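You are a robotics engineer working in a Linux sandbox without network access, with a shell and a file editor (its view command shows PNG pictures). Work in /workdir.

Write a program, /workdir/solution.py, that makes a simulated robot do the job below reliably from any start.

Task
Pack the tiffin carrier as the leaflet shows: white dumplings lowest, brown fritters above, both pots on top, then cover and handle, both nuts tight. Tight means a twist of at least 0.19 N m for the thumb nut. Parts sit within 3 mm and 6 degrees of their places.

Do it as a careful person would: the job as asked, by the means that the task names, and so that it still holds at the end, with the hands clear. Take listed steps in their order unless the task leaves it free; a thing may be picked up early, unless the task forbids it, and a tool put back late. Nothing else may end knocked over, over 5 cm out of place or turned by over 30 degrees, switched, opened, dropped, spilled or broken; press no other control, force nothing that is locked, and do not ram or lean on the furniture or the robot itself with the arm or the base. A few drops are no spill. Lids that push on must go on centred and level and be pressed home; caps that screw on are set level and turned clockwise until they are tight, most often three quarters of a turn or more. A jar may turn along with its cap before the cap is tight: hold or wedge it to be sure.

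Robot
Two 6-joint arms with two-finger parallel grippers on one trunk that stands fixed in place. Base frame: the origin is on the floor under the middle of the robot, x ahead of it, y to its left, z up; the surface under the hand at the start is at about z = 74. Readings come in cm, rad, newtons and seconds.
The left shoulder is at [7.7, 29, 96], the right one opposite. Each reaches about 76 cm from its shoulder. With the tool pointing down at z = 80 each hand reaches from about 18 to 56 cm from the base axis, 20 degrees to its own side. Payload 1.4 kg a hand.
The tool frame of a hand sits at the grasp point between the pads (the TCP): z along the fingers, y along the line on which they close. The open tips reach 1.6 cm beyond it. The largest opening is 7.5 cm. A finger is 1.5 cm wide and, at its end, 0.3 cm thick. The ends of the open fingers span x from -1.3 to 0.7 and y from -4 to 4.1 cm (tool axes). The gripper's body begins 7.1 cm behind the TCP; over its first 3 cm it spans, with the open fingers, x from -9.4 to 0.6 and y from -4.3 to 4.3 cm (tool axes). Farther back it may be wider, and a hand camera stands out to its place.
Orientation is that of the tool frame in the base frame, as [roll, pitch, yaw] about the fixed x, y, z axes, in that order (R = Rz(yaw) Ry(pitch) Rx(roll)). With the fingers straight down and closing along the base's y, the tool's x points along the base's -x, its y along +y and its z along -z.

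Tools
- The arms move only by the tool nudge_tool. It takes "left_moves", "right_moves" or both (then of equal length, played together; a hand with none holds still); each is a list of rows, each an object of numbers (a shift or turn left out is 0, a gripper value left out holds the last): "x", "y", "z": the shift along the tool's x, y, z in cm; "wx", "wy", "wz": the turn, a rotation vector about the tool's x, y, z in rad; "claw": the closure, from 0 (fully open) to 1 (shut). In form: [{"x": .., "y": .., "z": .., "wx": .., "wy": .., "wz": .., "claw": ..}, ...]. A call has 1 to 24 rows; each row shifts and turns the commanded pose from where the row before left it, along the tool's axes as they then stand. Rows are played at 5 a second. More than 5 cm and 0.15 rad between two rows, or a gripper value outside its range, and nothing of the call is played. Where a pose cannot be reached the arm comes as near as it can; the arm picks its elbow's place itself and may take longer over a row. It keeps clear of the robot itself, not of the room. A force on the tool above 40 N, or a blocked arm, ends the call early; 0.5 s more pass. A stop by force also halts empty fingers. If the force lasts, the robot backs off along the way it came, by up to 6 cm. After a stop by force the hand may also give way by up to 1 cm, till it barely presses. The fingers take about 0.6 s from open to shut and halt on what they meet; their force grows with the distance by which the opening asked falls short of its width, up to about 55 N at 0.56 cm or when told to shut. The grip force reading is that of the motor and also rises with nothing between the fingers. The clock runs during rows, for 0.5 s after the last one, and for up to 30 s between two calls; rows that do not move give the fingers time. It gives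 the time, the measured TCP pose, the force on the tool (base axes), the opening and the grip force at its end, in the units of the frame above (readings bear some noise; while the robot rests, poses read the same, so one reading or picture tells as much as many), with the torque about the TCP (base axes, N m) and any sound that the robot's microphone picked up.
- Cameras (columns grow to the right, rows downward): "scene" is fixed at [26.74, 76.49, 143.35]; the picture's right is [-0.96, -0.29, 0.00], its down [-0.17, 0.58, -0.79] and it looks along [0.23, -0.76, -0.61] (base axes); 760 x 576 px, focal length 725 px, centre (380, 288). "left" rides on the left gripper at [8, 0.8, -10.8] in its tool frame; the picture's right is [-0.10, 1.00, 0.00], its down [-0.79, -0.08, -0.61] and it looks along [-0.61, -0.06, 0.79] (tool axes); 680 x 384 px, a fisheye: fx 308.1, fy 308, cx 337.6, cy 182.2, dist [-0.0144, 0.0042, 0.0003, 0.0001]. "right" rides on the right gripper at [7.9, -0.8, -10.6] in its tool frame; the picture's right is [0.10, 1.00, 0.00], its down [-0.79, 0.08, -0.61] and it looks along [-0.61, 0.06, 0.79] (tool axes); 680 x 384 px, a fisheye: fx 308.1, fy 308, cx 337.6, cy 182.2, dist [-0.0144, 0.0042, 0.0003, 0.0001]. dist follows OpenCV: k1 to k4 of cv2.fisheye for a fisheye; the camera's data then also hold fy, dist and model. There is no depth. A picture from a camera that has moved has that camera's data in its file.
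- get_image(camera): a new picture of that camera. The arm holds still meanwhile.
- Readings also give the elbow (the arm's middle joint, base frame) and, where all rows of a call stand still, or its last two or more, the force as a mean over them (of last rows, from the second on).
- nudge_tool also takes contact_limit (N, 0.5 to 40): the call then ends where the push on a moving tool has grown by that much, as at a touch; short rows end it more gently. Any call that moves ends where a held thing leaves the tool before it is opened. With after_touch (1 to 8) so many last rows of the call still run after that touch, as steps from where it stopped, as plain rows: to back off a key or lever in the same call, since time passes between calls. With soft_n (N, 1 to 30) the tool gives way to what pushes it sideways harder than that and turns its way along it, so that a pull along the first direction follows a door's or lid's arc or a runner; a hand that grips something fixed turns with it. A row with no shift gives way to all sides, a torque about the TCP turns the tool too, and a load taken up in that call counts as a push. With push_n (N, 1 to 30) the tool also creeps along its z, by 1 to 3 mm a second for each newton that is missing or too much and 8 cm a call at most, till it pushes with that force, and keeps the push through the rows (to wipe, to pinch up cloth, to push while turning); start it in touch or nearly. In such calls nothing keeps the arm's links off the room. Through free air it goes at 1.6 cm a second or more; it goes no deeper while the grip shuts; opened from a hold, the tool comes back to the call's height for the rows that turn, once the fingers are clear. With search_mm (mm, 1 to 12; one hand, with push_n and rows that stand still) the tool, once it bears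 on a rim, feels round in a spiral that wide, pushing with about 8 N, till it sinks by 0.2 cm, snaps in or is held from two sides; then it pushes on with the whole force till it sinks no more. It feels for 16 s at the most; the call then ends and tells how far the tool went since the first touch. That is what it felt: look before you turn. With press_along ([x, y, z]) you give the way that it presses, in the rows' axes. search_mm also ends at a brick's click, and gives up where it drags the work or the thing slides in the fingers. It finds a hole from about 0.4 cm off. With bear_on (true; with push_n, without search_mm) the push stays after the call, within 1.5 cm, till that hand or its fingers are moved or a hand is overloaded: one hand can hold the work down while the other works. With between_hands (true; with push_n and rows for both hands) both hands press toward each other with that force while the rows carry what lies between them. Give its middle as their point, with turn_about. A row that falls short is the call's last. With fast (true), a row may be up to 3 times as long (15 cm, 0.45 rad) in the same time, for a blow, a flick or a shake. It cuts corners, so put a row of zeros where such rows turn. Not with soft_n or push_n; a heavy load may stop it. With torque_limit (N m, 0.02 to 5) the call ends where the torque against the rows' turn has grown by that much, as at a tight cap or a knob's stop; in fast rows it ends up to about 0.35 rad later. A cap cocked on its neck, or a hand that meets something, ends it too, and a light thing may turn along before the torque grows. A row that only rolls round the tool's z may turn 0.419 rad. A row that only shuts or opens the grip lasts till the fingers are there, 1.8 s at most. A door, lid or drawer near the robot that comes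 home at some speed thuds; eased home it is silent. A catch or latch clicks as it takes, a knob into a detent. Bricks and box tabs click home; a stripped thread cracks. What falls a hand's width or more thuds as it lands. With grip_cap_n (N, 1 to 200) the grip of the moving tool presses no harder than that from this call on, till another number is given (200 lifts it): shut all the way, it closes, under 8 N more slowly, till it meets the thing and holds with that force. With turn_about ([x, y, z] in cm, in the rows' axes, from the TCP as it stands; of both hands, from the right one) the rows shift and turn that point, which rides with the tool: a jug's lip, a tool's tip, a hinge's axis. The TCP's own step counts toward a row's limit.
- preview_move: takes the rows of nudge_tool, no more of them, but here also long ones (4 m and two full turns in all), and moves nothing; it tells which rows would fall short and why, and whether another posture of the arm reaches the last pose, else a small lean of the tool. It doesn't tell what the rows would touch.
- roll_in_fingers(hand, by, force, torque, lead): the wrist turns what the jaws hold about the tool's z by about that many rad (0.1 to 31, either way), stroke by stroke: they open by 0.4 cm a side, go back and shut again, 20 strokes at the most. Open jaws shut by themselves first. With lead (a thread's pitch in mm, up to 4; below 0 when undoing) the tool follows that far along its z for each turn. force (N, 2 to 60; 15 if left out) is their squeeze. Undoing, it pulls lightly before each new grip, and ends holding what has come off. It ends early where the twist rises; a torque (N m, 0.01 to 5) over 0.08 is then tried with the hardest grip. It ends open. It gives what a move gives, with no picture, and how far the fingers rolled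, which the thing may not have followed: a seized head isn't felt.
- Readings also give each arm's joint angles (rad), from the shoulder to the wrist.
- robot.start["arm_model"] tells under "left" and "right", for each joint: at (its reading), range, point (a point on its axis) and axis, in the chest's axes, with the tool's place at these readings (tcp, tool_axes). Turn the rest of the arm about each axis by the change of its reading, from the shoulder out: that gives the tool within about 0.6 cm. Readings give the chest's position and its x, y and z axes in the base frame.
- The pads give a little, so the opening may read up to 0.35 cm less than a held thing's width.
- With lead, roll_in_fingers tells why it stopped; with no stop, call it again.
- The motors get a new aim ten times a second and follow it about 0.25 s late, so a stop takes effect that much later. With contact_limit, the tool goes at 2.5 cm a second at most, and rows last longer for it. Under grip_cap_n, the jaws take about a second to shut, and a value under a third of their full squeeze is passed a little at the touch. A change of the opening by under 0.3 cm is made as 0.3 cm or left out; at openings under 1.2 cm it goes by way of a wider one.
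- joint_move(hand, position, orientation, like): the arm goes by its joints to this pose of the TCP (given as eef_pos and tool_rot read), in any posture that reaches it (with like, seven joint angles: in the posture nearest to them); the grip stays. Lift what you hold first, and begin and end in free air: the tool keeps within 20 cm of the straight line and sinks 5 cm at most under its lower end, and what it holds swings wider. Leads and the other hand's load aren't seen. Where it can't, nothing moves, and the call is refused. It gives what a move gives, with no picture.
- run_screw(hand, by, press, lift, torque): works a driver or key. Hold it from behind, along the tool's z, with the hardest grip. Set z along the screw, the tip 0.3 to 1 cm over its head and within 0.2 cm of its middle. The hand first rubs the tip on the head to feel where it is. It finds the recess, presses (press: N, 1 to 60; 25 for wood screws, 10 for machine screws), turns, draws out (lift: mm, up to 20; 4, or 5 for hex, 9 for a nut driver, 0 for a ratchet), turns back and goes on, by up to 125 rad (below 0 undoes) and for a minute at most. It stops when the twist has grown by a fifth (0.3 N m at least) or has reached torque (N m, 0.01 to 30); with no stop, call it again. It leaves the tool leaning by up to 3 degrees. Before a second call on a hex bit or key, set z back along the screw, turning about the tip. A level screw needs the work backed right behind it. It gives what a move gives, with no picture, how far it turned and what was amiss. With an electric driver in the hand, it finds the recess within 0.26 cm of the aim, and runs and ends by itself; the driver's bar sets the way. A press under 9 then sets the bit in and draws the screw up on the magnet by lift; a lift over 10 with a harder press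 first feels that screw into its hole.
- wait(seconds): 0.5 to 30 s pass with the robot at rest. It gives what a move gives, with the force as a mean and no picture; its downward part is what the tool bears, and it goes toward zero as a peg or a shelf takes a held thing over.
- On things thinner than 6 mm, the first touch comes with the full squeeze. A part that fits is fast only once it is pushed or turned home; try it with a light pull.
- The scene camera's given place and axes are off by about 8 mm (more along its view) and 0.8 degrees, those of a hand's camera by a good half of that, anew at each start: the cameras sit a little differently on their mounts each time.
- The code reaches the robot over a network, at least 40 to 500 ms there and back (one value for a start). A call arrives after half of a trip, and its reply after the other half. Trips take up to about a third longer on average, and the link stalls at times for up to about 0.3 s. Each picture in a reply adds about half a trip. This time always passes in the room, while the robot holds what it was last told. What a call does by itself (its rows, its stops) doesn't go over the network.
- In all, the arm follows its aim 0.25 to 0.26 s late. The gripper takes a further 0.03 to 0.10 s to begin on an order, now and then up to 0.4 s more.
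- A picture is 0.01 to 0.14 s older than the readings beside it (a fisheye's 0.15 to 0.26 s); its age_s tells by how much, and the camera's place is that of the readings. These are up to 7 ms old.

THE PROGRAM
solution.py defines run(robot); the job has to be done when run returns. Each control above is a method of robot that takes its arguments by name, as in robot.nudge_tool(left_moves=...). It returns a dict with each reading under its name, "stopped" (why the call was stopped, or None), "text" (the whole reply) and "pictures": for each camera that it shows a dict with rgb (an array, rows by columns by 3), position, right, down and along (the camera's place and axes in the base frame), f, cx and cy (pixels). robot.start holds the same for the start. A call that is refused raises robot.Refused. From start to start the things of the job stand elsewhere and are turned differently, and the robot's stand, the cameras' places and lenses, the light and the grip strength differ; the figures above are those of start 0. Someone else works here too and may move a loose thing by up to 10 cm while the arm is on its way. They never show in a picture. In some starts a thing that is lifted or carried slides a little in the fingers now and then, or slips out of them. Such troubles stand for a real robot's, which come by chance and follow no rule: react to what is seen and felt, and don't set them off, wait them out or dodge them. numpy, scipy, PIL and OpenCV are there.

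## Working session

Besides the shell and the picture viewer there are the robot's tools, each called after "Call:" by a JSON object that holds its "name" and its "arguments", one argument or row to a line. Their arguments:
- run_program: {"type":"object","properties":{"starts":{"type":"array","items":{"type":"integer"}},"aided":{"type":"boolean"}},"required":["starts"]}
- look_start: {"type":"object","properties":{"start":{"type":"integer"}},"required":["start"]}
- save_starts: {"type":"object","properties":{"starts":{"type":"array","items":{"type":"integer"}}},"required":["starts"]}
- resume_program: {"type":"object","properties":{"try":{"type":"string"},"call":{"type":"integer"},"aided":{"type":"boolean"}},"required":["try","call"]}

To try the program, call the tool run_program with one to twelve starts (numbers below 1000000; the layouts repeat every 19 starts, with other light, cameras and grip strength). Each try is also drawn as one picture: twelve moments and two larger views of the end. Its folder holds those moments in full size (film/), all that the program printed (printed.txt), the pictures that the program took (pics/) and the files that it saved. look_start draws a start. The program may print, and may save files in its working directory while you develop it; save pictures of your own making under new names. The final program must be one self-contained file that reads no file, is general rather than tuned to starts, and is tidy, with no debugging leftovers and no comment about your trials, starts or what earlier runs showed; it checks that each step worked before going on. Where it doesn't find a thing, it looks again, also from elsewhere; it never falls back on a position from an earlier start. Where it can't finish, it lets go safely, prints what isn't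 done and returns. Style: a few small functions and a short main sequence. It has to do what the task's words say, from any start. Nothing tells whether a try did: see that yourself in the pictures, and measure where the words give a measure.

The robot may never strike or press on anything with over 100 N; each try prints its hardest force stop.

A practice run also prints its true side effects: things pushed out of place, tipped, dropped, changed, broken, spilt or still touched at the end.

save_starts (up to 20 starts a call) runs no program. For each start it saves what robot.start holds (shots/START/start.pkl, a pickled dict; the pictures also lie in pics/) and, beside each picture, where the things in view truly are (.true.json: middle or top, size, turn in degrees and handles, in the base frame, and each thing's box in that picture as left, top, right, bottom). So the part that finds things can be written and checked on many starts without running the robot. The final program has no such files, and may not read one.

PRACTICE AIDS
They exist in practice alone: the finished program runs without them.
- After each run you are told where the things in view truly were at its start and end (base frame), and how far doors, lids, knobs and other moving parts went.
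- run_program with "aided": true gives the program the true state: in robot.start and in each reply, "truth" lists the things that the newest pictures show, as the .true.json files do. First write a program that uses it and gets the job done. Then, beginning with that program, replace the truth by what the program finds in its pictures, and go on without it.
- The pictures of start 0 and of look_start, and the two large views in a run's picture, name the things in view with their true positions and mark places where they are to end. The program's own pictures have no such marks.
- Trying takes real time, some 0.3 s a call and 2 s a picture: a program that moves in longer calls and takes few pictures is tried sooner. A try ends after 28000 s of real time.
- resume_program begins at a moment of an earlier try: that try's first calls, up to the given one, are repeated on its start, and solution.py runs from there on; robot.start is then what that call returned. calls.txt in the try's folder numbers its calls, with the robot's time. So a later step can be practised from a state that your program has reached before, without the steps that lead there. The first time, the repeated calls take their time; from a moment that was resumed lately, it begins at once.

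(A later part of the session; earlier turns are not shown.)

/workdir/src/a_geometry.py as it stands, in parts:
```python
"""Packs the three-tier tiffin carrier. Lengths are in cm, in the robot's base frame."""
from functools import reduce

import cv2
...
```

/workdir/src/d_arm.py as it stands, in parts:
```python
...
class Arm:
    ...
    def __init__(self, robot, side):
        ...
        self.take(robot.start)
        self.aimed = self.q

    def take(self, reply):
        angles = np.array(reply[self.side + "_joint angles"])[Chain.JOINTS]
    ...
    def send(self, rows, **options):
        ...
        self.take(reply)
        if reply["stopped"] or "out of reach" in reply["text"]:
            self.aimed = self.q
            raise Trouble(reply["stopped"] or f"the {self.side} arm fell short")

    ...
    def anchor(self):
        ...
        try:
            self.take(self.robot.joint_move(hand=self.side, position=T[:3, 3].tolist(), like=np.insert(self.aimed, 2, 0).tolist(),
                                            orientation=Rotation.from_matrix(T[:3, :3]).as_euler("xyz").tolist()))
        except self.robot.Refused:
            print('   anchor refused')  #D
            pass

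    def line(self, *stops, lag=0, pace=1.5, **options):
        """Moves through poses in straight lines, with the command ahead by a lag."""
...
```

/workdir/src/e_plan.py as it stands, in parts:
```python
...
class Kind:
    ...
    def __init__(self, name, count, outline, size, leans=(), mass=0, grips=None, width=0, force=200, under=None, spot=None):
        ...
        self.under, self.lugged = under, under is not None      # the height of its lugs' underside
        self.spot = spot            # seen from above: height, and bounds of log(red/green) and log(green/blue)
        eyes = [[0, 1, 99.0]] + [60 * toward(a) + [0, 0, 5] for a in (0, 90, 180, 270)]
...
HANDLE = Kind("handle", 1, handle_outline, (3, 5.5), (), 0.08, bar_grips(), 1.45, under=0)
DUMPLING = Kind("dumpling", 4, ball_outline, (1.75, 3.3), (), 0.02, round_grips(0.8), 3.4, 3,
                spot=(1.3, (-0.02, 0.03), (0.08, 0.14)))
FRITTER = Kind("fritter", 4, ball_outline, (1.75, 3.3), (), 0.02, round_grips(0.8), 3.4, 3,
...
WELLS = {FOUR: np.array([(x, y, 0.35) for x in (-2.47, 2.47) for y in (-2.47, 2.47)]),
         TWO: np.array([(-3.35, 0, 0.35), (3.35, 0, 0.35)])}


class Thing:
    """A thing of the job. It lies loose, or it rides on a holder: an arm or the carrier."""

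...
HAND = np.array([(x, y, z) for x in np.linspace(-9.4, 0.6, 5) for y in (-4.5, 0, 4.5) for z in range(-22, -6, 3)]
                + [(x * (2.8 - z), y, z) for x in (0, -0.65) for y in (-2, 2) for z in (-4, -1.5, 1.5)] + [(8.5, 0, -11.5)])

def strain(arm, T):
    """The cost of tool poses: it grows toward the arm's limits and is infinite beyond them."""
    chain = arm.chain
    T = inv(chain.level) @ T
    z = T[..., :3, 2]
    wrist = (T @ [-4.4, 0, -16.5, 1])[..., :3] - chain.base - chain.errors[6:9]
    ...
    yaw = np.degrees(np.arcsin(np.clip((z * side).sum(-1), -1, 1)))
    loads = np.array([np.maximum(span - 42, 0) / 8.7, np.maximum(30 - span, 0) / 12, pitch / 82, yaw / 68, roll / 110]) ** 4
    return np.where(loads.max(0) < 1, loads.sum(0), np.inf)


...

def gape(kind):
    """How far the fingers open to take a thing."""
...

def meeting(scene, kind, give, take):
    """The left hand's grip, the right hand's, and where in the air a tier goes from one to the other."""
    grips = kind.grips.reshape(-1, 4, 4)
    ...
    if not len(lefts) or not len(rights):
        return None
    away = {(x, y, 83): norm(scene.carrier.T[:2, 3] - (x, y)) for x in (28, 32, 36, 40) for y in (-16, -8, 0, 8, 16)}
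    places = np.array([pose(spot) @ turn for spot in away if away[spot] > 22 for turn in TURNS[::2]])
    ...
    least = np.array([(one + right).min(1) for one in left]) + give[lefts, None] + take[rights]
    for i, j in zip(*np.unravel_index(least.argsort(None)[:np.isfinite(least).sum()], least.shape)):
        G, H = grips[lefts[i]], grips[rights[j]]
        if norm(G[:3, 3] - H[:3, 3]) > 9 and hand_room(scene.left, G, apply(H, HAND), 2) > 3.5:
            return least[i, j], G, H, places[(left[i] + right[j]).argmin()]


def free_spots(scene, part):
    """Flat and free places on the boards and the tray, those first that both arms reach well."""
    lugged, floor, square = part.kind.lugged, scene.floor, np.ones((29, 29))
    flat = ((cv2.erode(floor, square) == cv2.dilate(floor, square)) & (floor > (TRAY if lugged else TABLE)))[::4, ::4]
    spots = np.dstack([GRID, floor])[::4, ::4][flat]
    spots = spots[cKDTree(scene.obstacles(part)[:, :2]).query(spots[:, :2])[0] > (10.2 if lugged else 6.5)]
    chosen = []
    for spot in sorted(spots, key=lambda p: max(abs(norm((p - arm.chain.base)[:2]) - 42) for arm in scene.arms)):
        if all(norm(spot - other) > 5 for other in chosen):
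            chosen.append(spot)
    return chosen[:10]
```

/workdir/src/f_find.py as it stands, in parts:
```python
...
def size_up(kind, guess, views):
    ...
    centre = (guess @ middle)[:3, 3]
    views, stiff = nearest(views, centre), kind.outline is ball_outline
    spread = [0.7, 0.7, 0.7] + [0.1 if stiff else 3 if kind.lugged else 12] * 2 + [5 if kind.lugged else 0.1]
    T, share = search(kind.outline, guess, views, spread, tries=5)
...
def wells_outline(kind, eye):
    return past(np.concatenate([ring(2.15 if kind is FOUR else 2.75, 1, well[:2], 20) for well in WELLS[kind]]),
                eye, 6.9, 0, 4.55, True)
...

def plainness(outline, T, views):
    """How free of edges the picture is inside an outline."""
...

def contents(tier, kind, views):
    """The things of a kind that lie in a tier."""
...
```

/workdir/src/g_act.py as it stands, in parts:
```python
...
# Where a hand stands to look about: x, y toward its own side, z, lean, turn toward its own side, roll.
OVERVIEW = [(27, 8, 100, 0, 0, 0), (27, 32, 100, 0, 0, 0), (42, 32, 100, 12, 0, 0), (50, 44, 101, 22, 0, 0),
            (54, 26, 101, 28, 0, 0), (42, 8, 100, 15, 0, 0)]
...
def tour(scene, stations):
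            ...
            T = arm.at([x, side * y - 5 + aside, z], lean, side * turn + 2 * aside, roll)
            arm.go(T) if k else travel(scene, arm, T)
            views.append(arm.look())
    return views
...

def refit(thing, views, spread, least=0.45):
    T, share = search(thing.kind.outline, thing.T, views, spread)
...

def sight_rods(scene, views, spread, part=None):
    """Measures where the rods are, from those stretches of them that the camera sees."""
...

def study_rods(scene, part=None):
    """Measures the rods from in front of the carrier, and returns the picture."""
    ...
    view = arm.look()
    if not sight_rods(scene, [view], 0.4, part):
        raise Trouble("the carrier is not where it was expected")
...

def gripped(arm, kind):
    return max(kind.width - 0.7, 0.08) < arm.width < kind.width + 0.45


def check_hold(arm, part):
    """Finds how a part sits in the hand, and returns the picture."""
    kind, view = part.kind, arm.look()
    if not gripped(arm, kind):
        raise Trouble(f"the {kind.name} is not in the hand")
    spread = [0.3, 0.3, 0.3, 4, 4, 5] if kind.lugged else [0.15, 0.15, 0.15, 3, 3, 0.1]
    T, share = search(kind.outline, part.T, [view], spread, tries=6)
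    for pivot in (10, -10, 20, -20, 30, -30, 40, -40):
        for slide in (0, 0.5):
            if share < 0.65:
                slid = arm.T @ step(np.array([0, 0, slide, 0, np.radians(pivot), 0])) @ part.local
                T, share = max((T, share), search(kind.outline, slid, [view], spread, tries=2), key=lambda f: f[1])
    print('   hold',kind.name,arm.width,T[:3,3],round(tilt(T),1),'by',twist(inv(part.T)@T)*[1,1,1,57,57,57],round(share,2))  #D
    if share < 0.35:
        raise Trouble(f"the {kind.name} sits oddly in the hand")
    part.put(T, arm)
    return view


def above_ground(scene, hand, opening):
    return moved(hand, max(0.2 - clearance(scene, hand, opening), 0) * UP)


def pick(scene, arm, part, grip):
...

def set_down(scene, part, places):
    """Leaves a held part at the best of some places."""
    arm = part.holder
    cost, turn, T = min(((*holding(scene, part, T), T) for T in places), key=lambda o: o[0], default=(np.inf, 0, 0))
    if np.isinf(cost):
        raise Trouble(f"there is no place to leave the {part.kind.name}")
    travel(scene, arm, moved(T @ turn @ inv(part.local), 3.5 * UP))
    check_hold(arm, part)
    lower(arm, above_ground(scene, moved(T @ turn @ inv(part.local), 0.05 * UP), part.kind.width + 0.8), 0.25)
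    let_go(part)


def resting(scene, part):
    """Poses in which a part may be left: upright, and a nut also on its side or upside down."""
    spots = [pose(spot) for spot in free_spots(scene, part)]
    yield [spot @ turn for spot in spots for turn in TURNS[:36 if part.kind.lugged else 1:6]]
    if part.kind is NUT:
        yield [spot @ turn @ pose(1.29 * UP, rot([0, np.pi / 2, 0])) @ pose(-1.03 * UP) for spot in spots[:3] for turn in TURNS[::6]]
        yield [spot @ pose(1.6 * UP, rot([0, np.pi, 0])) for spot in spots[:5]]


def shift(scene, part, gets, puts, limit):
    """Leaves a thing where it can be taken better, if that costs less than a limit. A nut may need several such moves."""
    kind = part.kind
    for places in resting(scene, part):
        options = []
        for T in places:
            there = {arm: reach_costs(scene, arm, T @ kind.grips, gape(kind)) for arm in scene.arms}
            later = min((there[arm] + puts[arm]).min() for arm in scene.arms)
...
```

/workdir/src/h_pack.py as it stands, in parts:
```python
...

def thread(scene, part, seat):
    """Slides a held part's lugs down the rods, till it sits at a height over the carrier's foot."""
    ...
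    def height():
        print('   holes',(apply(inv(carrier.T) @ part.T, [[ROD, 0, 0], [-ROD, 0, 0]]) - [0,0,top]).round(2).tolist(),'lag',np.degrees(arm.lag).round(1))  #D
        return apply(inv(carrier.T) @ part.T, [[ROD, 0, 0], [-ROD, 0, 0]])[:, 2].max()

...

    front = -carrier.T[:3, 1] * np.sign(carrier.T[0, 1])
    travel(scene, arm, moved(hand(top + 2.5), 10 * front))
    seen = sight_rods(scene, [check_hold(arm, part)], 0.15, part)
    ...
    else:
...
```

```bash
cd /workdir; cat > tmp/e3.py <<'E'
exec(open('/workdir/tmp/ed.py').read())
func('f_find.py','plainness','')
func('f_find.py','contents','''
def vacant(tier, well, views):
    """Whether the far side of a well's floor shows, which a thing in it would hide."""
    def arc(eye):
        away = bearing(well - eye)
        return ring(RINGS[tier.kind] - 0.25, well[2], well[:2], 20, (away - 45, away + 45))
    return support(arc, fit(arc, tier.T, views, [0.08, 0.08, 0.05, 0.01, 0.01, 0.01], (3, 2))[0], views) > 0.5


def contents(tier, kind, views):
    """The things of a kind that lie in a tier, the clearest first."""
    def outline(eye):
        o = kind.outline(eye)
        return o[in_sight(o[:, :3] + place, eye + place, 7, 0, 4.7, True)]

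    spread, found, kept = [0.5, 0.5, 0.1] + [5 if kind is POT else 0.1] * 2 + [0.1], [], []
    empty = [well for well in WELLS[tier.kind] if vacant(tier, well, views)]
    for spot in np.dstack(np.mgrid[-4.8:5:1.2, -4.8:5:1.2]).reshape(-1, 2):
        place = np.r_[spot, WELLS[tier.kind][0, 2]]
        for reaches in (10, 6, 3), (5, 3, 2, 2):
            T = fit(outline, tier.T @ pose(place), views, spread, reaches)[0]
            place[:2] = apply(inv(tier.T), T[:3, 3])[:2]
        if norm(place[:2]) < 7.1 - kind.radius and all(norm(place - well) > 1.9 for well in empty):
            found.append((support(outline, T, views), Thing(kind, T)))
    for merit, thing in sorted(found, key=lambda f: -f[0]):
        if merit > 0.4 and all(norm(thing.middle - other.middle) > 1.8 * kind.radius for other in kept):
            print('   inside',apply(inv(tier.T),thing.T[:3,3]),round(tilt(inv(tier.T)@thing.T),1),round(merit,2),len(empty),'empty')  #D
            kept.append(thing)
    return kept
''')
sub('f_find.py','ring(2.15 if kind is FOUR else 2.75, 1,','ring(RINGS[kind], 1,')
sub('e_plan.py','''(3.35, 0, 0.35)])}
''','''(3.35, 0, 0.35)])}
RINGS = {FOUR: 2.15, TWO: 2.75}     # the radius of their wells
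''')
sub('e_plan.py','round_grips(0.8), 3.4, 3,\n                spot=(1.3, (-0.02','round_grips(0.85), 3.4, 3,\n                spot=(1.3, (-0.02')
sub('e_plan.py','round_grips(0.8), 3.4, 3,','round_grips(0.85), 3.4, 3,')
sub('e_plan.py','''        self.spot = spot ''','''        self.soft = outline is ball_outline
        self.spot = spot ''')
sub('e_plan.py','"""A thing of the job. It lies loose, or it rides on a holder: an arm or the carrier."""','"""A thing of the job. It lies loose, or it rides on a holder: an arm, the carrier or a tier."""')
sub('f_find.py','''    views, stiff = nearest(views, centre), kind.outline is ball_outline
    spread = [0.7, 0.7, 0.7] + [0.1 if stiff else''','''    views = nearest(views, centre)
    spread = [0.7, 0.7, 0.7] + [0.1 if kind.soft else''')

# ---- planning
sub('e_plan.py',''' + [(8.5, 0, -11.5)])''','''
                + [(8.5 + x, y, -11.5 + z) for x in (-1.3, 1.3) for y in (-1.8, 1.8) for z in (-1.3, 1.3)])''')
sub('e_plan.py','''    chain = arm.chain
    T = inv(chain.level) @ T
''','''    chain, camera = arm.chain, T @ [8, 0, -11, 1]
    stand = np.maximum(23 - camera[..., 0], 0) / 3 * (camera[..., 2] < 95)
    balked = sum(3.0 * (norm(T[..., :3, 3] - place) < 7) for place in arm.balks)
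    T = inv(chain.level) @ T
''')
sub('e_plan.py','''    loads = np.array([np.maximum(span - 42, 0) / 8.7, np.maximum(30 - span, 0) / 12, pitch / 82, yaw / 68, roll / 110]) ** 4
    return np.where(loads.max(0) < 1, loads.sum(0), np.inf)''','''    loads = np.array([np.maximum(span - 42, 0) / 8.7, np.maximum(30 - span, 0) / 12,
                      pitch / 82, yaw / 68, roll / 110, stand]) ** 4
    return np.where(loads.max(0) < 1, loads.sum(0) + balked, np.inf)''')
func('e_plan.py','gape','''
def gape(part):
    """How far the fingers open to take a thing."""
    kind = part.kind
    return kind.width + (2.4 if kind.lugged else 0.9 if isinstance(part.holder, Thing) else 1.6)
''')
sub('e_plan.py','''    for i, j in zip(*np.unravel_index(least.argsort(None)[:np.isfinite(least).sum()], least.shape)):
        G, H = grips[lefts[i]], grips[rights[j]]
        if norm(G[:3, 3] - H[:3, 3]) > 9 and hand_room(scene.left, G, apply(H, HAND), 2) > 3.5:
            return least[i, j], G, H, places[(left[i] + right[j]).argmin()]
''','''    for j, H in enumerate(grips[rights]):
        room = hand_room(scene.left, grips[lefts], np.r_[apply(H, HAND), apply(hover(H), HAND)], 2)
        least[:, j] += np.where(room > 4, 2 / np.maximum(room - 3, 1), np.inf)
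    i, j = best(least)
    return least[i, j], grips[lefts[i]], grips[rights[j]], places[(left[i] + right[j]).argmin()]
''')
sub('e_plan.py','''def meeting(''','''def hover(hand):
    """Where a hand stands to look at a thing before it takes it."""
    return moved(hand @ pose([0, 0, -2]), 4 * UP)


def meeting(''')
sub('e_plan.py','''    """The left hand's grip, the right hand's, and where in the air a tier goes from one to the other."""''','''    """The cost, both hands' grips, and the place in the air for passing a tier from the left to the right."""''')
sub('e_plan.py','''        return None
    away = {(x, y, 83): norm(scene.carrier.T[:2, 3] - (x, y)) for x in (28, 32, 36, 40)''','''        return [np.inf]
    away = {(x, y, 83): norm(scene.carrier.T[:2, 3] - (x, y)) for x in (30, 34, 38, 42)''')
func('e_plan.py','free_spots','''
def free_spots(scene, part):
    """Flat and free places on the boards and the tray that both arms reach well, or one of them."""
    lugged, floor, square = part.kind.lugged, scene.floor, np.ones((29, 29))
    flat = ((cv2.erode(floor, square) == cv2.dilate(floor, square)) & (floor > (TRAY if lugged else TABLE)))[::4, ::4]
    spots = np.dstack([GRID, floor])[::4, ::4][flat]
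    spots = spots[cKDTree(scene.obstacles(part)[:, :2]).query(spots[:, :2])[0] > (8.2 if lugged else 6.5)]
    chosen = []
    for arms, count in (scene.arms, 6), ([scene.left], 9), ([scene.right], 12):
        for spot in sorted(spots, key=lambda p: max(abs(norm((p - arm.chain.base)[:2]) - 42) for arm in arms)):
            if len(chosen) < count and all(norm(spot - other) > 5 for other in chosen):
                chosen.append(spot)
    return chosen
''')

# ---- arm
sub('d_arm.py','''        self.aimed = self.q

    def take''','''        self.aimed, self.balks = self.q, []     # its command, and places where it fell short

    def take''')
sub('d_arm.py','''        if reply["stopped"] or "out of reach" in reply["text"]:
            self.aimed = self.q
            raise Trouble(reply["stopped"] or f"the {self.side} arm fell short")''','''        if reply["stopped"]:
            self.aimed = self.q
            raise Trouble(reply["stopped"])
        if "out of reach" in reply["text"]:
            self.aimed = self.q - self.chain.droop(self.q)
            self.balks.append(self.T[:3, 3])
            self.anchor()
            raise Trouble(f"the {self.side} arm fell short")''')
sub('d_arm.py','''        try:
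            self.take(self.robot.joint_move(hand=self.side, position=T[:3, 3].tolist(), like=np.insert(self.aimed, 2, 0).tolist(),
                                            orientation=Rotation.from_matrix(T[:3, :3]).as_euler("xyz").tolist()))
        except self.robot.Refused:
            print('   anchor refused')  #D
            pass
''','''        with suppress(self.robot.Refused):
            self.take(self.robot.joint_move(hand=self.side, position=T[:3, 3].tolist(),
                                            orientation=Rotation.from_matrix(T[:3, :3]).as_euler("xyz").tolist(),
                                            like=np.insert(self.aimed, 2, 0).tolist()))
''')
sub('a_geometry.py','from functools import reduce','from contextlib import suppress\nfrom functools import reduce')

# ---- acting
sub('g_act.py','''            arm.go(T) if k else travel(scene, arm, T)
            views.append(arm.look())''','''            if arm.chain.motors(moved(T, -2 * toward(arm.heading(T[:3, 3])))) is not None:
                arm.go(T) if k else travel(scene, arm, T)
                views.append(arm.look())''')
sub('g_act.py','OVERVIEW = [(27, 8, 100, 0, 0, 0), (27, 32, 100, 0, 0, 0)','OVERVIEW = [(27, 8, 100, 0, 0, 0), (27, 32, 100, 0, 0, 0)')
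func('g_act.py','sight_rods','''
def bare_rods(scene, eye, others):
    """Those stretches of the rods' edges that neither the stack nor some other parts hide."""
    o = rods_outline(eye)
    for part in scene.stack()[1:] + others:
        kind = part.kind
        lug = 1.3, kind.under - 0.1, kind.under + 0.5
        for x, cylinder in (0, (kind.radius + 0.15, 0, kind.height)), (ROD, lug), (-ROD, lug):
            frame = inv(part.T @ pose([x, 0, 0])) @ scene.carrier.T
            o = o[in_sight(apply(frame, o[:, :3]), apply(frame, eye), *cylinder)]
    return o


def sight_rods(scene, view, spreads, *others):
    """Measures where the rods are, with ever wider spreads; tells whether they were seen."""
    carrier = scene.carrier
    for spread in spreads:
        T, share = search(lambda eye: bare_rods(scene, eye, list(others)), carrier.T, [view],
                          [spread, spread, 0.01, 0.05, 0.05, 4 * spread], 0.85, 6 + int(20 * spread))
        print('   rods by',twist(inv(carrier.T)@T)*[1,1,1,57,57,57],round(share,2),len(trace(lambda eye: bare_rods(scene, eye, list(others)),T,view,2)[0]))  #D
        if share > 0.55:
            carrier.put(T)
            return True
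    return False
''')
sub('g_act.py','def study_rods(scene, part=None):','def study_rods(scene, *others):')
sub('g_act.py','if not sight_rods(scene, [view], 0.4, part):','if not sight_rods(scene, view, (0.4, 1.5), *others):')
func('g_act.py','gripped','''
def gripped(arm, kind):
    return max(kind.width - (1.2 if kind.soft else 0.7), 0.08) < arm.width < kind.width + 0.45
''')
func('g_act.py','check_hold','''
def check_hold(arm, part):
    """Finds how a part sits in the hand, and returns the picture. A ball only has to be there."""
    kind, view = part.kind, arm.look()
    if not gripped(arm, kind):
        raise Trouble(f"the {kind.name} is not in the hand")
    if kind.soft:
        return view
    spread = [0.3, 0.3, 0.3, 4, 4, 5] if kind.lugged else [0.15, 0.15, 0.15, 3, 3, 0.1]
    T, share = search(kind.outline, part.T, [view], spread, tries=6)
    for pivot, slide in product((10, -10, 20, -20, 30, -30, 40, -40), (0, 0.5)):
        if share < 0.65:
            slid = arm.T @ step(np.array([0, 0, slide, 0, np.radians(pivot), 0])) @ part.local
            other = search(kind.outline, slid, [view], spread, tries=2)
            T, share = other if other[1] > share + 0.1 else (T, share)
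    if kind.radius == 7:
        T, share = by_lugs(kind.outline, T, [view], 16)
    print('   hold',kind.name,arm.width,T[:3,3],round(tilt(T),1),'by',twist(inv(part.T)@T)*[1,1,1,57,57,57],round(share,2))  #D
    if share < 0.35:
        raise Trouble(f"the {kind.name} sits oddly in the hand")
    part.put(T, arm)
    return view
''')
sub('a_geometry.py','from functools import reduce','from functools import reduce\nfrom itertools import product')
func('g_act.py','pick','''
def confirm(scene, part, view):
    """Fits a thing that is about to be taken to a picture; tells whether it was near where it was expected."""
    before = part.middle
    if isinstance(part.holder, Thing):
        refit(part.holder, [view], TIER_SPREAD, 0.35)
    elif part.holder:
        refit(part, [view], [0.5, 0.5, 0.5, 4, 4, 3], 0.4)
    else:
        try:
            refit(part, [view], [0.3, 0.3, 0.15] + [0.1 if part.kind.soft else 1.5] * 3, 0.5)
        except Trouble:
            examine(scene, part)
            return False
    return bool(part.holder) or norm(part.middle - before) < 1.2


def pick(scene, arm, part, grip):
    """Takes a thing from where it lies or from the other hand; tells whether it lay as expected."""
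    kind, giver, opening = part.kind, part.holder, gape(part)
    travel(scene, arm, hover(part.T @ grip))
    arm.open(opening)
    if not confirm(scene, part, arm.look()):
        return False
    lower(arm, above_ground(scene, part.T @ grip, opening))
    arm.shut(kind.force)
    if not gripped(arm, kind):
        raise Trouble(f"the fingers missed the {kind.name}")
    T = part.T
    part.put(moved(T, -arm.T[:3, 1] * (arm.T[:3, 1] @ (T @ grip - arm.T)[:3, 3])), arm)
    arm.bear(kind.mass, part.local[:3, 3])
    if isinstance(giver, Arm):
        giver.bear(0)
        giver.open(2.4)
        giver.line(moved(giver.T @ pose([0, 0, -3]), 3.5 * UP))
    else:
        arm.line(moved(arm.T, max(4, depth_on_rods(scene, part) + 1.5) * UP))
    check_hold(arm, part)
    return True


def depth_on_rods(scene, part):
    """How far a part's lugs are below the rods' tips, if it is between the rods."""
    x, y, z = apply(inv(scene.carrier.T), part.T[:3, 3])
    return TIPS - z - part.kind.under if part.kind.lugged and np.hypot(x, y) < 3 else 0
''')
sub('g_act.py','''def refit(thing''','''TIER_SPREAD = [0.3, 0.3, 0.2, 0.7, 0.7, 0.5]


def refit(thing''')
func('g_act.py','set_down','''
def set_down(scene, part, places):
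    """Leaves a held part at the best of some places."""
    arm = part.holder
    cost, turn, T = min(((*holding(scene, part, T), T) for T in places), key=lambda o: o[0], default=(np.inf, 0, 0))
    if np.isinf(cost):
        raise Trouble(f"there is no place to leave the {part.kind.name}")
    travel(scene, arm, moved(T @ turn @ inv(part.local), 3.5 * UP))
    check_hold(arm, part)
    lower(arm, above_ground(scene, moved(T @ turn @ inv(part.local), 0.05 * UP), part.kind.width + 0.8), 0.25)
    let_go(part)


def put_away(scene, part):
    """Leaves a held part upright if its grip allows that, else just as it hangs in the hand."""
    try:
        set_down(scene, part, sum(resting(scene, part), []))
    except Trouble:
        arm, foot = part.holder, np.r_[part.middle[:2], part.cloud[:, 2].min()]
        hands = np.array([pose(spot) @ turn @ moved(arm.T, -foot) for spot in free_spots(scene, part) for turn in TURNS[::3]])
        hands = np.array([above_ground(scene, hand, arm.width + 0.8) for hand in hands]).reshape(-1, 4, 4)
        cost = strain(arm, hands) + 9 * (hand_room(arm, hands, scene.obstacles(part)) < 0.5)
        if np.isinf(cost.min(initial=np.inf)):
            raise
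        travel(scene, arm, moved(hands[cost.argmin()], 3.5 * UP))
        lower(arm, hands[cost.argmin()], 0.25)
        let_go(part)
''')
func('g_act.py','resting','''
def resting(scene, part):
    """Poses in which a part may be left: upright, and a nut also on its side or upside down."""
    spots, others = [pose(spot) for spot in free_spots(scene, part)], cKDTree(scene.obstacles(part))
    upright = [spot @ turn for spot in spots for turn in TURNS[:36 if part.kind.lugged else 1:6]]
    yield [T for T in upright if others.query(apply(T, part.kind.cloud))[0].min() > 1]
    if part.kind is NUT:
        on_side = pose(1.29 * UP, rot([0, np.pi / 2, 0])) @ pose(-1.03 * UP)
        yield [spot @ turn @ on_side for spot in spots[:3] for turn in TURNS[::6]]
        yield [spot @ pose(1.6 * UP, rot([0, np.pi, 0])) for spot in spots[:5]]
''')
s=open('/workdir/src/g_act.py').read().replace('gape(kind)','gape(part)'); open('/workdir/src/g_act.py','w').write(s)
func('g_act.py','bring','''
def nearest_loose(scene, kind):
    if not scene.on(None, kind):
        raise Trouble(f"a {kind.name} was not found")
    return min(scene.on(None, kind), key=lambda t: norm(t.middle - scene.right.chain.base) - 99 * depth_on_rods(scene, t))


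def bring(scene, part, place_costs):
    """Gets a thing into a hand, in a grip that suits its place."""
    kind = part.kind
    puts = {arm: alike(kind, place_costs(arm, part)) for arm in scene.arms}
    for _ in range(7):
        if kind is NUT:
            examine(scene, part)
        gets = {arm: hand_costs(scene, arm, part, part.T, kind.grips, gape(part)) for arm in scene.arms}
        arm = min(scene.arms, key=lambda arm: (gets[arm] + puts[arm]).min())
        cost = gets[arm] + puts[arm]
        meet = meeting(scene, kind, gets[scene.left], puts[scene.right]) if kind in WELLS else [np.inf]
        print('  bring',kind.name,part.T[:3,3],arm.side,round(cost.min(),1),np.array(best(cost)),*[np.round([gets[a].min(),puts[a].min()],1) for a in scene.arms],'meet',round(meet[0],1))  #D
        if meet[0] < cost.min():
            if pick(scene, scene.left, part, meet[1]):
                travel(scene, scene.left, meet[3] @ inv(part.local))
                check_hold(scene.left, part)
                pick(scene, scene.right, part, meet[2])
                park(scene, scene.left)
                return part
        elif cost.min() > 4 and shift(scene, part, gets, puts, cost.min()):
            continue
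        elif np.isinf(cost.min()):
            raise Trouble(f"the {kind.name} is out of reach")
        elif pick(scene, arm, part, kind.grips[best(cost)]):
            return part
    raise Trouble(f"the {kind.name} could not be taken")
''')

# ---- packing
func('h_pack.py','threaded','''
def lookout(scene, part, hand):
    """A pose beside a hand's place from which its camera sees both rods past the part that it holds."""
    arm, carrier = part.holder, scene.carrier

    def worth(T):
        camera = inv(carrier.T) @ T @ arm.chain.camera
        o = bare_rods(scene, camera[:3, 3], [Thing(part.kind, T @ part.local)])[:, :3]
        o = o[in_picture(apply(inv(camera), o))]
        return min((o[:, 0] > 0).sum(), (o[:, 0] < 0).sum(), 30) + 0.1 * len(o) - 6 * strain(arm, T)

    ahead = arm.heading(carrier.T[:3, 3])
    return max((moved(hand, away * toward(ahead + a)) for away in (6, 10, 14) for a in range(90, 271, 30)), key=worth)


def in_picture(p):
    """Whether points, given in a hand camera's axes, lie well inside its picture."""
    angles = np.arccos(unit(p)[..., 2:]) * unit(p[..., :2])
    return (norm(angles) < 0.98) & (abs(angles[..., 1]) < 0.56)
''')
sub('h_pack.py','''    front = -carrier.T[:3, 1] * np.sign(carrier.T[0, 1])
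    travel(scene, arm, moved(hand(top + 2.5), 10 * front))
    seen = sight_rods(scene, [check_hold(arm, part)], 0.15, part)
    arm.line(moved(hand(top + 1.8), 2 * front), hand(top + 1.2))
    for attempt in range(4):
        arm.settle(hand(top + 0.8), 0.15, 3, 0.3)
        seen |= sight_rods(scene, [check_hold(arm, part)], 0.1 if attempt == 0 else 0.25, part)
        if not seen and part.kind is not HANDLE:
            raise Trouble("the carrier is not where it was expected")
''','''    travel(scene, arm, lookout(scene, part, hand(TIPS + 1.5)))
    if not sight_rods(scene, check_hold(arm, part), (0.2, 0.6), part):
        raise Trouble("the carrier is not where it was expected")
    if np.isinf(holding(scene, part, carrier.T @ pose(seat * UP), (0, top + 1 - seat))[0]):
        raise Trouble(f"the {part.kind.name} has turned in the fingers")
    travel(scene, arm, hand(TIPS + 1.5))
    for attempt in range(4):
        arm.line(hand(top + 1.2))
        arm.settle(hand(top + 0.8), 0.15, 3, 0.3)
        sight_rods(scene, check_hold(arm, part), [0.25 if attempt else 0.1], part)
''')
sub('h_pack.py','''            break
        arm.line(hand(top + 1.6))
    else:''','''            break
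        arm.line(hand(top + 2))
    else:''')
func('h_pack.py','seated','''
def seated(scene, kind, seat):
    """Looks for a part of a kind between the rods. If it sits on them at a height, it is noted as packed."""
    view = study_rods(scene, Thing(kind, scene.carrier.T @ pose(seat * UP)))
    place = scene.carrier.T @ pose(seat * UP)
    rises = np.arange(0, TIPS - kind.under + 0.7 - seat, 0.8)
    fits = [search(kind.outline, moved(place, rise * UP), [view], [0.2, 0.2, 0.3, 2, 2, 0.5], tries=3) for rise in rises]
    T, share = max(fits, key=lambda f: f[1] * (f[0][2, 3] > place[2, 3] - 0.3))
    if kind.radius == 7:
        T, share = by_lugs(kind.outline, T, [view], 30)
    print('   seated?',kind.name,twist(inv(place)@T)*[1,1,1,57,57,57],round(share,2))  #D
    if share < 0.6 or T[2, 3] < place[2, 3] - 0.3:
        return False
    part = Thing(kind, T)
    if not scene.missing(kind):
        scene.things.remove(min(scene.on(None, kind)[::-1], key=lambda t: norm(t.middle - part.middle) > 8))
    scene.things.append(part)
    if norm(apply(T, ENDS) - apply(place, ENDS)).max() < 0.45 and tilt(T) < 3:
        part.put(place, scene.carrier)
    return bool(part.holder)
''')
sub('h_pack.py','''def thread(''','''ENDS = np.array([(ROD, 0, 0), (-ROD, 0, 0)])


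def thread(''')
sub('h_pack.py','''        return apply(inv(carrier.T) @ part.T, [[ROD, 0, 0], [-ROD, 0, 0]])[:, 2].max()''','''        return apply(inv(carrier.T) @ part.T, ENDS)[:, 2].max()''')
sub('h_pack.py','''        return np.where(kind.grips[..., 2, 2] < -0.7, cost, np.inf)     # steep enough for the camera to see its top
''','''        cameras = np.linalg.inv(kind.grips @ arm.chain.camera)
        lugs_shown = [np.all([in_picture((cameras @ [x, 0, kind.under + z, 1])[..., :3]) for z in (0.5, -2.5)], 0)
                      for x in (ROD, -ROD)]
        return np.where(np.any(lugs_shown, 0) & (kind.grips[..., 2, 2] < -0.7), cost, np.inf)
''')
sub('h_pack.py','''    def place_costs(arm, part):
        way =''','''    def place_costs(arm, part):
        """Only grips count in which the camera sees a lug from above, and the rod under it."""
        way =''')
sub('h_pack.py','bring(scene, kind, place_costs), seat)','bring(scene, nearest_loose(scene, kind), place_costs), seat)')
s=open('/workdir/src/h_pack.py').read(); s=s[:s.index('DROPS = ')]+'''DROPS = (0.05, 0.4, 0.8)        # how high over its well a thing may be let go, where the fingers lack room


def nest(scene, part, well):
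    """Sets a held ball or pot into a well of the topmost tier."""
    arm, kind, tier = part.holder, part.kind, scene.stack()[-1]
    cost, turn, drop = min(((*holding(scene, part, tier.T @ pose(well + drop * UP), (0, 3, 6)), drop) for drop in DROPS),
                           key=lambda option: option[0] + 3 * option[2])
    print('   nest',round(cost,1),drop)  #D
    if np.isinf(cost):
        raise Trouble(f"the {kind.name} cannot be set into its well in this grip")

    def hand(height):
        return pose(apply(tier.T, well + height * UP), scene.carrier.T[:3, :3]) @ turn @ inv(part.local)

    travel(scene, arm, hand(6))
    refit(tier, [check_hold(arm, part)], TIER_SPREAD, 0.35)
    lower(arm, hand(drop), 0.07)
    print('   lowered',apply(inv(tier.T),part.T[:3,3])-well,np.degrees(arm.lag).round(1))  #D
    if kind is POT and part.T[2, 3] - apply(tier.T, well)[2] > drop + 0.25:
        wiggle(arm, hand(drop), part.middle, 0.25, arm.push(0.5))
    let_go(part, tier)


def look_in(scene, tier, kind):
    """Finds how the things lie in a tier: all of a kind that are not known to lie elsewhere."""
    tier.put(scene.carrier.T @ pose(tier.local[2, 3] * UP), scene.carrier)
    outside = [t for t in scene.on(None, kind) if norm((t.middle - tier.middle)[:2]) > tier.kind.radius]
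    views, found = [], []
    while len(found) < kind.count - len(outside) and len(views) < 2:
        views.append(gaze(scene, tier, *views))
        seen = Thing(tier.kind, tier.T)
        refit(seen, views[-1:], TIER_SPREAD)
        views[-1].T = tier.T @ inv(seen.T) @ views[-1].T
        found = contents(tier, kind, views)[:kind.count - len(outside)]
    for thing in found:
        thing.put(thing.T, tier)
    scene.things = [t for t in scene.things if t.kind is not kind] + outside + found


def misfit(part, well):
    """How far a thing in a tier is from sitting in a well, as a share of what is allowed."""
    return max(norm((part.local[:3, 3] - well)[:2]) / 0.3, tilt(part.local) / 6)


def fill(scene, kind):
    """Fills the wells of the topmost tier, the far ones first, and sets right what is off their middles."""
    def place_costs(arm, part):
        cost = np.min([3 * drop + hand_costs(scene, arm, part, tier.T @ pose(well + drop * UP), kind.grips,
                                             kind.width + 0.6, (0, 3, 6)) for drop in DROPS], 0)
        return cost + 4 * (kind.grips[..., 2, 2] > -0.6)     # better steep enough for the camera to see the tier

    tier, corrections = scene.stack()[-1], Counter()
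    wells = sorted(WELLS[tier.kind], key=lambda well: -norm(apply(tier.T, well) - scene.right.chain.base))
    for _ in range(4 * len(wells)):
        look_in(scene, tier, kind)
        inside, done = scene.on(tier, kind), {}
        for part, k in product(inside, range(len(wells))):
            if misfit(part, wells[k]) < 0.7 + 0.15 * corrections[k]:
                done[k] = part
        print('  fill',[round(min(misfit(t,w) for w in wells),2) for t in inside],len(done))  #D
        todo = [k for k in range(len(wells)) if k not in done]
        if not todo:
            return
        strays = [(part, k) for part in inside if part not in done.values() for k in todo]
        if strays:
            part, k = min(strays, key=lambda stray: norm(stray[0].local[:3, 3] - wells[stray[1]]))
            corrections[k] = min(corrections[k] + 1, 2)
        else:
            part, k = nearest_loose(scene, kind), todo[0]
        well = wells[k]
        nest(scene, bring(scene, part, place_costs), well)
    raise Trouble(f"a {kind.name} does not stay in its well")
'''
open('/workdir/src/h_pack.py','w').write(s)
sub('a_geometry.py','from contextlib','from collections import Counter\nfrom contextlib')
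sub('i_nuts.py','sight_rods(scene, [check_hold(arm, nut)], 0.15)','sight_rods(scene, check_hold(arm, nut), (0.15, 0.4))')
sub('i_nuts.py','bring(scene, NUT, place_costs)','bring(scene, nearest_loose(scene, NUT), place_costs)')
func('m_main.py','free_hands','''
def free_hands(scene):
    """Sets down what the hands hold, and lifts them clear."""
    for arm in sorted(scene.arms, key=lambda arm: bool(scene.held(arm))):
        arm.rest()
        part = scene.held(arm)
        if part and gripped(arm, part.kind) and depth_on_rods(scene, part) < 0.8:
            with suppress(Trouble):
                arm.line(moved(arm.T, np.clip(96 - arm.T[2, 3], 0, 2) * UP))
            put_away(scene, part)
            continue
        if part:
            part.put(part.T)
        arm.bear(0)
        arm.open(min(arm.width + 1.2, 7.5))
        with suppress(Trouble):
            arm.line(moved(arm.T, np.clip(99 - arm.T[2, 3], 0, 4.5) * UP))
''')
sub('z_exp.py',"A.robot=robot; arms","A.robot=robot; A.balks=[]; arms")
E
python3 tmp/e3.py && sed -i 's/^def search(shape,guess,views,spread,\*\*k):/def look_in(scene,tier,kind): gaze(scene,tier)\nby_lugs=lambda shape,T,views,span:search(shape,T,views,0)\ndef search(shape,guess,views,spread,**k):/' tmp/fake.py && tmp/mk.sh x20 && cat >> tmp/fake.py <<'E'
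E
python3 - <<'E'
s=open('/workdir/tmp/fake.py').read()
s=s.replace("def fake_scene(s):\n    global SC\n","""def ck_scene(run,k):
    global SC
    D=ck(run,k); s=int(run.split('start')[1]); SC=sc=Scene(Fake(start(s%19)))
    for A,d in zip(sc.arms,D['arms']): A.chain.__dict__.update(d['chain']); A.q,A.aimed,A.swing=d['q'],d['aimed'],d['swing']
    sc.floor,sc.leaflet=D['floor'],D['leaflet']; sc.things=[Thing(KINDS[n],T) for n,T,h in D['things']]
    for t,(n,T,h) in zip(sc.things,D['things']): t.holder=None if h is None else sc.things[h]
    sc.carrier=sc.things[0]; return sc
def fake_scene(s):
    global SC
    if s not in SURV: return ck_scene(f'043_start{s}',1)
""")
s=s.replace("+3*(t.holder is SC.carrier and t.kind is not NUT)","+3*(t.holder is SC.carrier and t.kind is not NUT)")
open('/workdir/tmp/fake.py','w').write(s)
E
(timeout 560 python3 tmp/fake.py [0,1,2,3,4,5,6,7,8,9] > tmp/f1.txt 2>&1 &  timeout 560 python3 tmp/fake.py [10,11,12,13,14,15,16,17,18] > tmp/f2.txt 2>&1; wait); cat tmp/f1.txt tmp/f2.txt | grep -c 'step the nuts'; cat tmp/f1.txt tmp/f2.txt | grep '####\|TROUBLE\|Error\|bring [ftch]\|shift\|nest.* 0\.[48]' | grep -v fritter | cut -c1-150
```

```text
14
######## layout 0
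  bring four-well tier [45.21 24.42 75.2 ] right 1.8 [13  5] [0.1 inf] [0.6 0.4] meet 1.9
   nest 1.8 0.8
  bring four-well tier [68.87 28.18 75.11] left inf [0 0] [0.6 inf] [inf 0.5] meet 2.1
   nest 0.8 0.05
   shift right 4.9 (np.int64(5), np.int64(1)) [ 43.  -16.   74.8] 0 0
   shift right 4.8 (np.int64(5), np.int64(1)) [ 43.  -16.   74.8] 0 0
   shift right 4.8 (np.int64(5), np.int64(1)) [ 43.  -16.   74.8] 0 0
   shift right 4.8 (np.int64(5), np.int64(1)) [ 43.  -16.   74.8] 0 0
   shift right 4.8 (np.int64(5), np.int64(1)) [ 43.  -16.   74.8] 0 0
   shift right 4.8 (np.int64(5), np.int64(1)) [ 43.  -16.   74.8] 0 0
   shift right 4.8 (np.int64(5), np.int64(1)) [ 43.  -16.   74.8] 0 0
######## layout 1
  bring four-well tier [44.16 30.25 75.21] left inf [0 0] [0.1 inf] [0.8 0.4] meet 1.8
  bring four-well tier [65.48 28.63 75.04] left inf [0 0] [0.3 inf] [inf 0.4] meet 2.0
  bring two-well tier [ 66.36 -52.33  75.05] right 1.6 [11  5] [inf inf] [0.4 0.4] meet inf
   shift left 2.7 (np.int64(67), np.int64(14)) [52.   7.  75.2] 0 0
  bring cover [ 41.83 -58.83  75.05] right 0.9 [57  8] [inf inf] [0.1 0.5] meet inf
  bring handle [ 51.43 -34.62  75.15] right 1.5 [49 18] [inf inf] [0.1 0.8] meet inf
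######## layout 2
  bring four-well tier [35.3  35.2  75.11] left 1.0 [24 13] [0.2 0.3] [0.9 0.3] meet inf
   nest 0.4 0.05
  bring four-well tier [55.54 37.79 74.95] left 0.6 [27 14] [0.2 0.3] [inf 0.4] meet inf
  bring two-well tier [ 58.9  -42.37  75.13] right 0.6 [11  3] [inf 0.3] [0.2 0.4] meet inf
  bring cover [ 31.91 -41.21  75.09] right 1.1 [27  7] [inf 0.4] [0.1 0.5] meet inf
  bring handle [ 46.4  -18.78  75.14] right 1.3 [31 18] [0.4 0.6] [0.1 0.7] meet inf
######## layout 3
  bring four-well tier [26.95 28.   75.26] left 1.4 [58 17] [0.3 0.5] [0.3 0.3] meet 2.6
   nest 0.4 0.05
  bring four-well tier [52.04 23.62 75.21] left 0.9 [22 17] [0.2 0.6] [0.7 0.3] meet 1.8
  bring two-well tier [ 46.48 -51.39  75.08] right 0.5 [6 0] [inf 0.6] [0.1 0.3] meet inf
   nest 0.8 0.05
  bring cover [ 30.07 -50.78  75.02] right 1.0 [32  4] [inf inf] [0.1 0.3] meet inf
  bring handle [ 43.84 -36.02  75.06] right 0.7 [61  3] [inf 1.2] [0.1 0.6] meet inf
######## layout 4
  bring four-well tier [32.15 25.32 75.28] right 2.1 [58 17] [0.2 0.9] [0.3 0.3] meet 2.6
   nest 0.4 0.05
  bring four-well tier [55.3  19.83 75.18] left 1.3 [56 17] [0.2 1. ] [0.7 0.3] meet 1.9
   nest 0.4 0.05
  bring two-well tier [ 56.23 -61.84  75.01] right 0.6 [9 2] [inf 1.1] [0.3 0.3] meet inf
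   nest 0.8 0.05
  bring cover [ 35.62 -53.7   75.02] right 0.6 [54  4] [inf inf] [0.1 0.4] meet inf
  bring handle [ 49.25 -38.85  75.02] right 0.9 [59  3] [inf inf] [0.1 0.6] meet inf
######## layout 5
  bring four-well tier [34.95 31.68 75.15] left inf [0 0] [0.2 0.9] [0.6 0.3] meet 2.0
   nest 0.4 0.05
  bring four-well tier [62.9  33.01 75.09] left 1.4 [23 17] [0.3 1. ] [inf 0.3] meet 2.0
  bring two-well tier [ 60.27 -43.15  75.09] right 0.6 [6 2] [inf 1.1] [0.2 0.3] meet inf
   nest 0.8 0.05
  bring cover [ 37.36 -45.04  74.92] right 0.8 [56  6] [inf inf] [0.1 0.4] meet inf
  bring handle [ 54.68 -27.38  75.07] right 1.8 [68  8] [inf inf] [0.2 0.6] meet inf
######## layout 6
  bring four-well tier [40.78 33.02 75.26] left inf [0 0] [0.1 inf] [0.9 0.5] meet 2.0
   nest 2.2 0.8
  bring four-well tier [67.27 31.12 75.13] left inf [0 0] [0.3 inf] [inf 0.5] meet 2.2
   nest 0.8 0.05
   shift right 5.4 (np.int64(13), np.int64(2)) [ 47.  -38.   75.2] 0 0
   shift right 5.3 (np.int64(13), np.int64(1)) [ 47.  -38.   75.2] 0 0
   shift right 5.3 (np.int64(13), np.int64(1)) [ 47.  -38.   75.2] 0 0
   shift right 5.3 (np.int64(13), np.int64(1)) [ 47.  -38.   75.2] 0 0
   shift right 5.3 (np.int64(13), np.int64(1)) [ 47.  -38.   75.2] 0 0
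   shift right 5.3 (np.int64(13), np.int64(1)) [ 47.  -38.   75.2] 0 0
   shift right 5.3 (np.int64(13), np.int64(1)) [ 47.  -38.   75.2] 0 0
######## layout 7
  bring four-well tier [36.11 25.3  75.15] right 0.9 [14  5] [0.1 0.6] [0.4 0.3] meet 1.9
   nest 0.4 0.05
  bring four-well tier [54.76 33.77 74.98] left 1.1 [24 17] [0.2 0.6] [inf 0.3] meet 1.7
   nest 0.4 0.05
   nest 0.8 0.05
  bring two-well tier [ 58.59 -49.15  75.1 ] right 0.6 [42 13] [inf 0.7] [0.2 0.3] meet inf
   nest 0.8 0.05
  bring cover [ 33.78 -43.4   74.96] right 0.6 [59  4] [inf inf] [0.1 0.4] meet inf
  bring handle [ 48.62 -31.45  75.09] right 0.9 [64  3] [inf 1.4] [0.1 0.6] meet inf
######## layout 8
  bring four-well tier [43.63 29.94 75.31] left inf [0 0] [0.1 inf] [0.8 0.5] meet 1.9
   nest 0.8 0.05
   nest 2.1 0.8
  bring four-well tier [71.51 24.03 75.1 ] left inf [0 0] [0.7 inf] [inf 0.5] meet 2.6
   nest 0.8 0.05
   shift right 5.4 (np.int64(13), np.int64(2)) [ 47.  -19.   74.8] 0 0
   shift right 5.3 (np.int64(13), np.int64(2)) [ 47.  -19.   74.8] 0 0
   shift right 5.3 (np.int64(13), np.int64(2)) [ 47.  -19.   74.8] 0 0
   shift right 5.3 (np.int64(13), np.int64(2)) [ 47.  -19.   74.8] 0 0
   shift right 5.3 (np.int64(13), np.int64(2)) [ 47.  -19.   74.8] 0 0
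   shift right 5.3 (np.int64(13), np.int64(2)) [ 47.  -19.   74.8] 0 0
   shift right 5.3 (np.int64(13), np.int64(2)) [ 47.  -19.   74.8] 0 0
######## layout 9
  bring four-well tier [40.06 27.29 75.1 ] right 1.4 [16  5] [0.2 inf] [0.6 0.3] meet 1.8
  bring four-well tier [62.87 33.27 75.09] left inf [0 0] [0.3 inf] [inf 0.3] meet 1.8
  bring two-well tier [ 58.95 -46.31  75.05] right 0.6 [9 2] [inf inf] [0.2 0.3] meet inf
   nest 0.8 0.05
   shift left 2.0 (np.int64(69), np.int64(11)) [37.  -3.  74.8] 0 0
  bring cover [ 35.84 -52.07  75.05] right 0.8 [55  7] [inf inf] [0.1 0.4] meet inf
  bring handle [ 55.29 -28.6   75.11] right 2.6 [71  8] [inf inf] [0.2 0.6] meet inf
######## layout 10
  bring four-well tier [47.62 31.64 75.14] left inf [0 0] [0.1 inf] [1.2 0.4] meet 1.8
   nest 0.8 0.05
  bring four-well tier [68.65 32.8  75.04] left inf [0 0] [0.4 inf] [inf 0.4] meet 2.2
   nest 0.8 0.05
  bring two-well tier [ 70.38 -47.78  75.1 ] left inf [0 0] [inf inf] [0.7 0.4] meet inf
   shift right 1.9 (np.int64(24), np.int64(20)) [ 54.  -43.   75.2] 0 0
  bring two-well tier [ 53.95 -42.97  75.21] right 0.9 [49  3] [inf inf] [0.2 0.4] meet inf
   shift left 2.8 (np.int64(67), np.int64(13)) [44.  -8.  74.8] 0 0
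  bring cover [ 42.32 -53.46  75.08] right 0.9 [56  8] [inf inf] [0.1 0.5] meet inf
  bring handle [ 58.86 -32.36  75.22] right 1.2 [63  7] [inf inf] [0.2 0.8] meet inf
######## layout 11
  bring four-well tier [46.68 29.61 75.22] left inf [0 0] [0.1 inf] [0.9 0.5] meet 2.0
   nest 2.3 0.8
  bring four-well tier [69.32 30.13 75.07] left inf [0 0] [0.4 inf] [inf 0.5] meet 2.6
   nest 0.8 0.05
   shift right 6.3 (np.int64(3), np.int64(2)) [ 47.  -17.   74.8] 0 0
   shift right 6.2 (np.int64(3), np.int64(2)) [ 47.  -17.   74.8] 0 0
   shift right 6.2 (np.int64(3), np.int64(2)) [ 47.  -17.   74.8] 0 0
   shift right 6.2 (np.int64(3), np.int64(2)) [ 47.  -17.   74.8] 0 0
   shift right 6.2 (np.int64(3), np.int64(2)) [ 47.  -17.   74.8] 0 0
   shift right 6.2 (np.int64(3), np.int64(2)) [ 47.  -17.   74.8] 0 0
   shift right 6.2 (np.int64(3), np.int64(2)) [ 47.  -17.   74.8] 0 0
######## layout 12
  bring four-well tier [42.85 27.   75.22] left inf [0 0] [0.1 inf] [0.6 0.5] meet 1.9
   nest 2.3 0.4
  bring four-well tier [70.77 25.17 75.11] left inf [0 0] [0.5 inf] [inf 0.5] meet 2.2
   nest 0.8 0.05
   shift right 4.8 (np.int64(2), np.int64(1)) [ 47.  -24.   74.8] 0 0
   shift right 4.8 (np.int64(1), np.int64(1)) [ 47.  -24.   74.8] 0 0
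   shift right 4.8 (np.int64(0), np.int64(1)) [ 47.  -24.   74.8] 0 0
   shift right 4.8 (np.int64(71), np.int64(1)) [ 47.  -24.   74.8] 0 0
   shift right 4.8 (np.int64(70), np.int64(1)) [ 47.  -24.   74.8] 0 0
   shift right 4.8 (np.int64(69), np.int64(1)) [ 47.  -24.   74.8] 0 0
   shift right 4.8 (np.int64(68), np.int64(1)) [ 47.  -24.   74.8] 0 0
######## layout 13
  bring four-well tier [37.55 31.55 75.27] left 1.4 [24 16] [0.2 0.4] [0.7 0.3] meet 1.8
  bring four-well tier [57.56 31.72 75.12] left 0.8 [24 17] [0.2 0.5] [inf 0.3] meet 1.9
  bring two-well tier [ 53.97 -42.6   75.09] right 0.6 [6 2] [inf 0.5] [0.2 0.3] meet inf
   nest 0.8 0.05
  bring cover [ 33.45 -37.32  75.  ] right 0.9 [58  5] [inf 0.9] [0.1 0.4] meet inf
  bring handle [ 49.51 -23.53  75.13] right 1.5 [69  8] [inf 0.9] [0.1 0.6] meet inf
   shift left 5.4 (np.int64(32), np.int64(15)) [35.48  4.11 76.09] 90 60
######## layout 14
  bring four-well tier [35.2  27.49 75.21] right 1.1 [16  5] [0.2 0.6] [0.4 0.3] meet 2.0
   nest 0.4 0.05
  bring four-well tier [51.14 31.12 75.09] left 1.2 [25 17] [0.2 0.6] [inf 0.3] meet 1.7
   nest 0.4 0.05
  bring two-well tier [ 60.03 -51.81  74.95] right 0.8 [10 16] [inf 0.7] [0.4 0.3] meet inf
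  bring cover [ 31.58 -51.66  74.96] right 0.7 [28  5] [inf inf] [0.1 0.4] meet inf
  bring handle [ 49.07 -32.11  75.09] right 0.9 [64  4] [inf 1.4] [0.1 0.6] meet inf
######## layout 15
  bring four-well tier [34.13 31.34 75.15] left 1.4 [58 17] [0.2 0.5] [0.6 0.3] meet 1.8
   nest 0.8 0.05
  bring four-well tier [59.6  31.84 75.02] left 1.2 [28 17] [0.2 0.6] [inf 0.3] meet 1.7
  bring two-well tier [ 55.8  -52.09  75.03] right 0.9 [5 3] [inf 0.6] [0.2 0.3] meet inf
  bring cover [ 37.48 -43.49  75.01] right 0.7 [58  5] [inf inf] [0.1 0.4] meet inf
  bring handle [ 50.66 -28.31  75.11] right 1.1 [69  6] [inf 1.2] [0.2 0.6] meet inf
######## layout 16
  bring four-well tier [44.25 26.16 75.14] left 1.2 [23 17] [0.1 0.6] [0.7 0.4] meet 1.8
   nest 0.8 0.05
  bring four-well tier [63.6  23.06 75.11] left 1.1 [57 17] [0.2 0.6] [inf 0.4] meet 2.2
  bring two-well tier [ 61.59 -50.52  75.04] right 1.4 [28 17] [inf 0.7] [0.3 0.4] meet inf
  bring cover [ 41.81 -46.74  75.01] right 0.9 [55  8] [inf inf] [0.1 0.5] meet inf
  bring handle [ 54.31 -30.96  75.11] right 1.3 [62  7] [inf 1.4] [0.2 0.7] meet inf
   shift left 8.3 (np.int64(51), np.int64(0)) [41.  12.  76.8] 180 0
   shift right 5.5 (np.int64(44), np.int64(13)) [ 38.52 -10.89  76.09] 90 120
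######## layout 17
  bring four-well tier [37.73 39.36 75.3 ] left 1.0 [57 16] [0.1 0.4] [inf 0.4] meet 1.8
  bring four-well tier [62.05 30.9  75.14] left 0.9 [56 17] [0.2 0.4] [inf 0.4] meet 2.2
   nest 0.8 0.05
  bring two-well tier [ 59.35 -41.73  75.02] right 0.9 [32 16] [inf 0.5] [0.2 0.4] meet inf
  bring cover [ 38.25 -40.19  75.02] right 1.0 [60  8] [inf 0.8] [0.1 0.5] meet inf
  bring handle [ 51.8  -25.32  75.12] right 1.3 [63  8] [inf 0.9] [0.1 0.8] meet inf
######## layout 18
  bring four-well tier [34.8  27.71 75.26] right 0.9 [15  5] [0.2 0.5] [0.5 0.3] meet 2.0
   nest 0.8 0.05
  bring four-well tier [55.95 33.14 75.16] left 1.0 [28 17] [0.2 0.5] [inf 0.3] meet 1.7
  bring two-well tier [ 58.48 -50.94  75.14] right 0.6 [44 14] [inf 0.5] [0.2 0.3] meet inf
   nest 0.8 0.05
  bring cover [ 30.75 -52.77  74.97] right 0.7 [27  5] [inf 1.1] [0.1 0.4] meet inf
  bring handle [ 42.41 -36.24  75.07] right 0.8 [62  4] [inf 1.1] [0.1 0.6] meet inf
```

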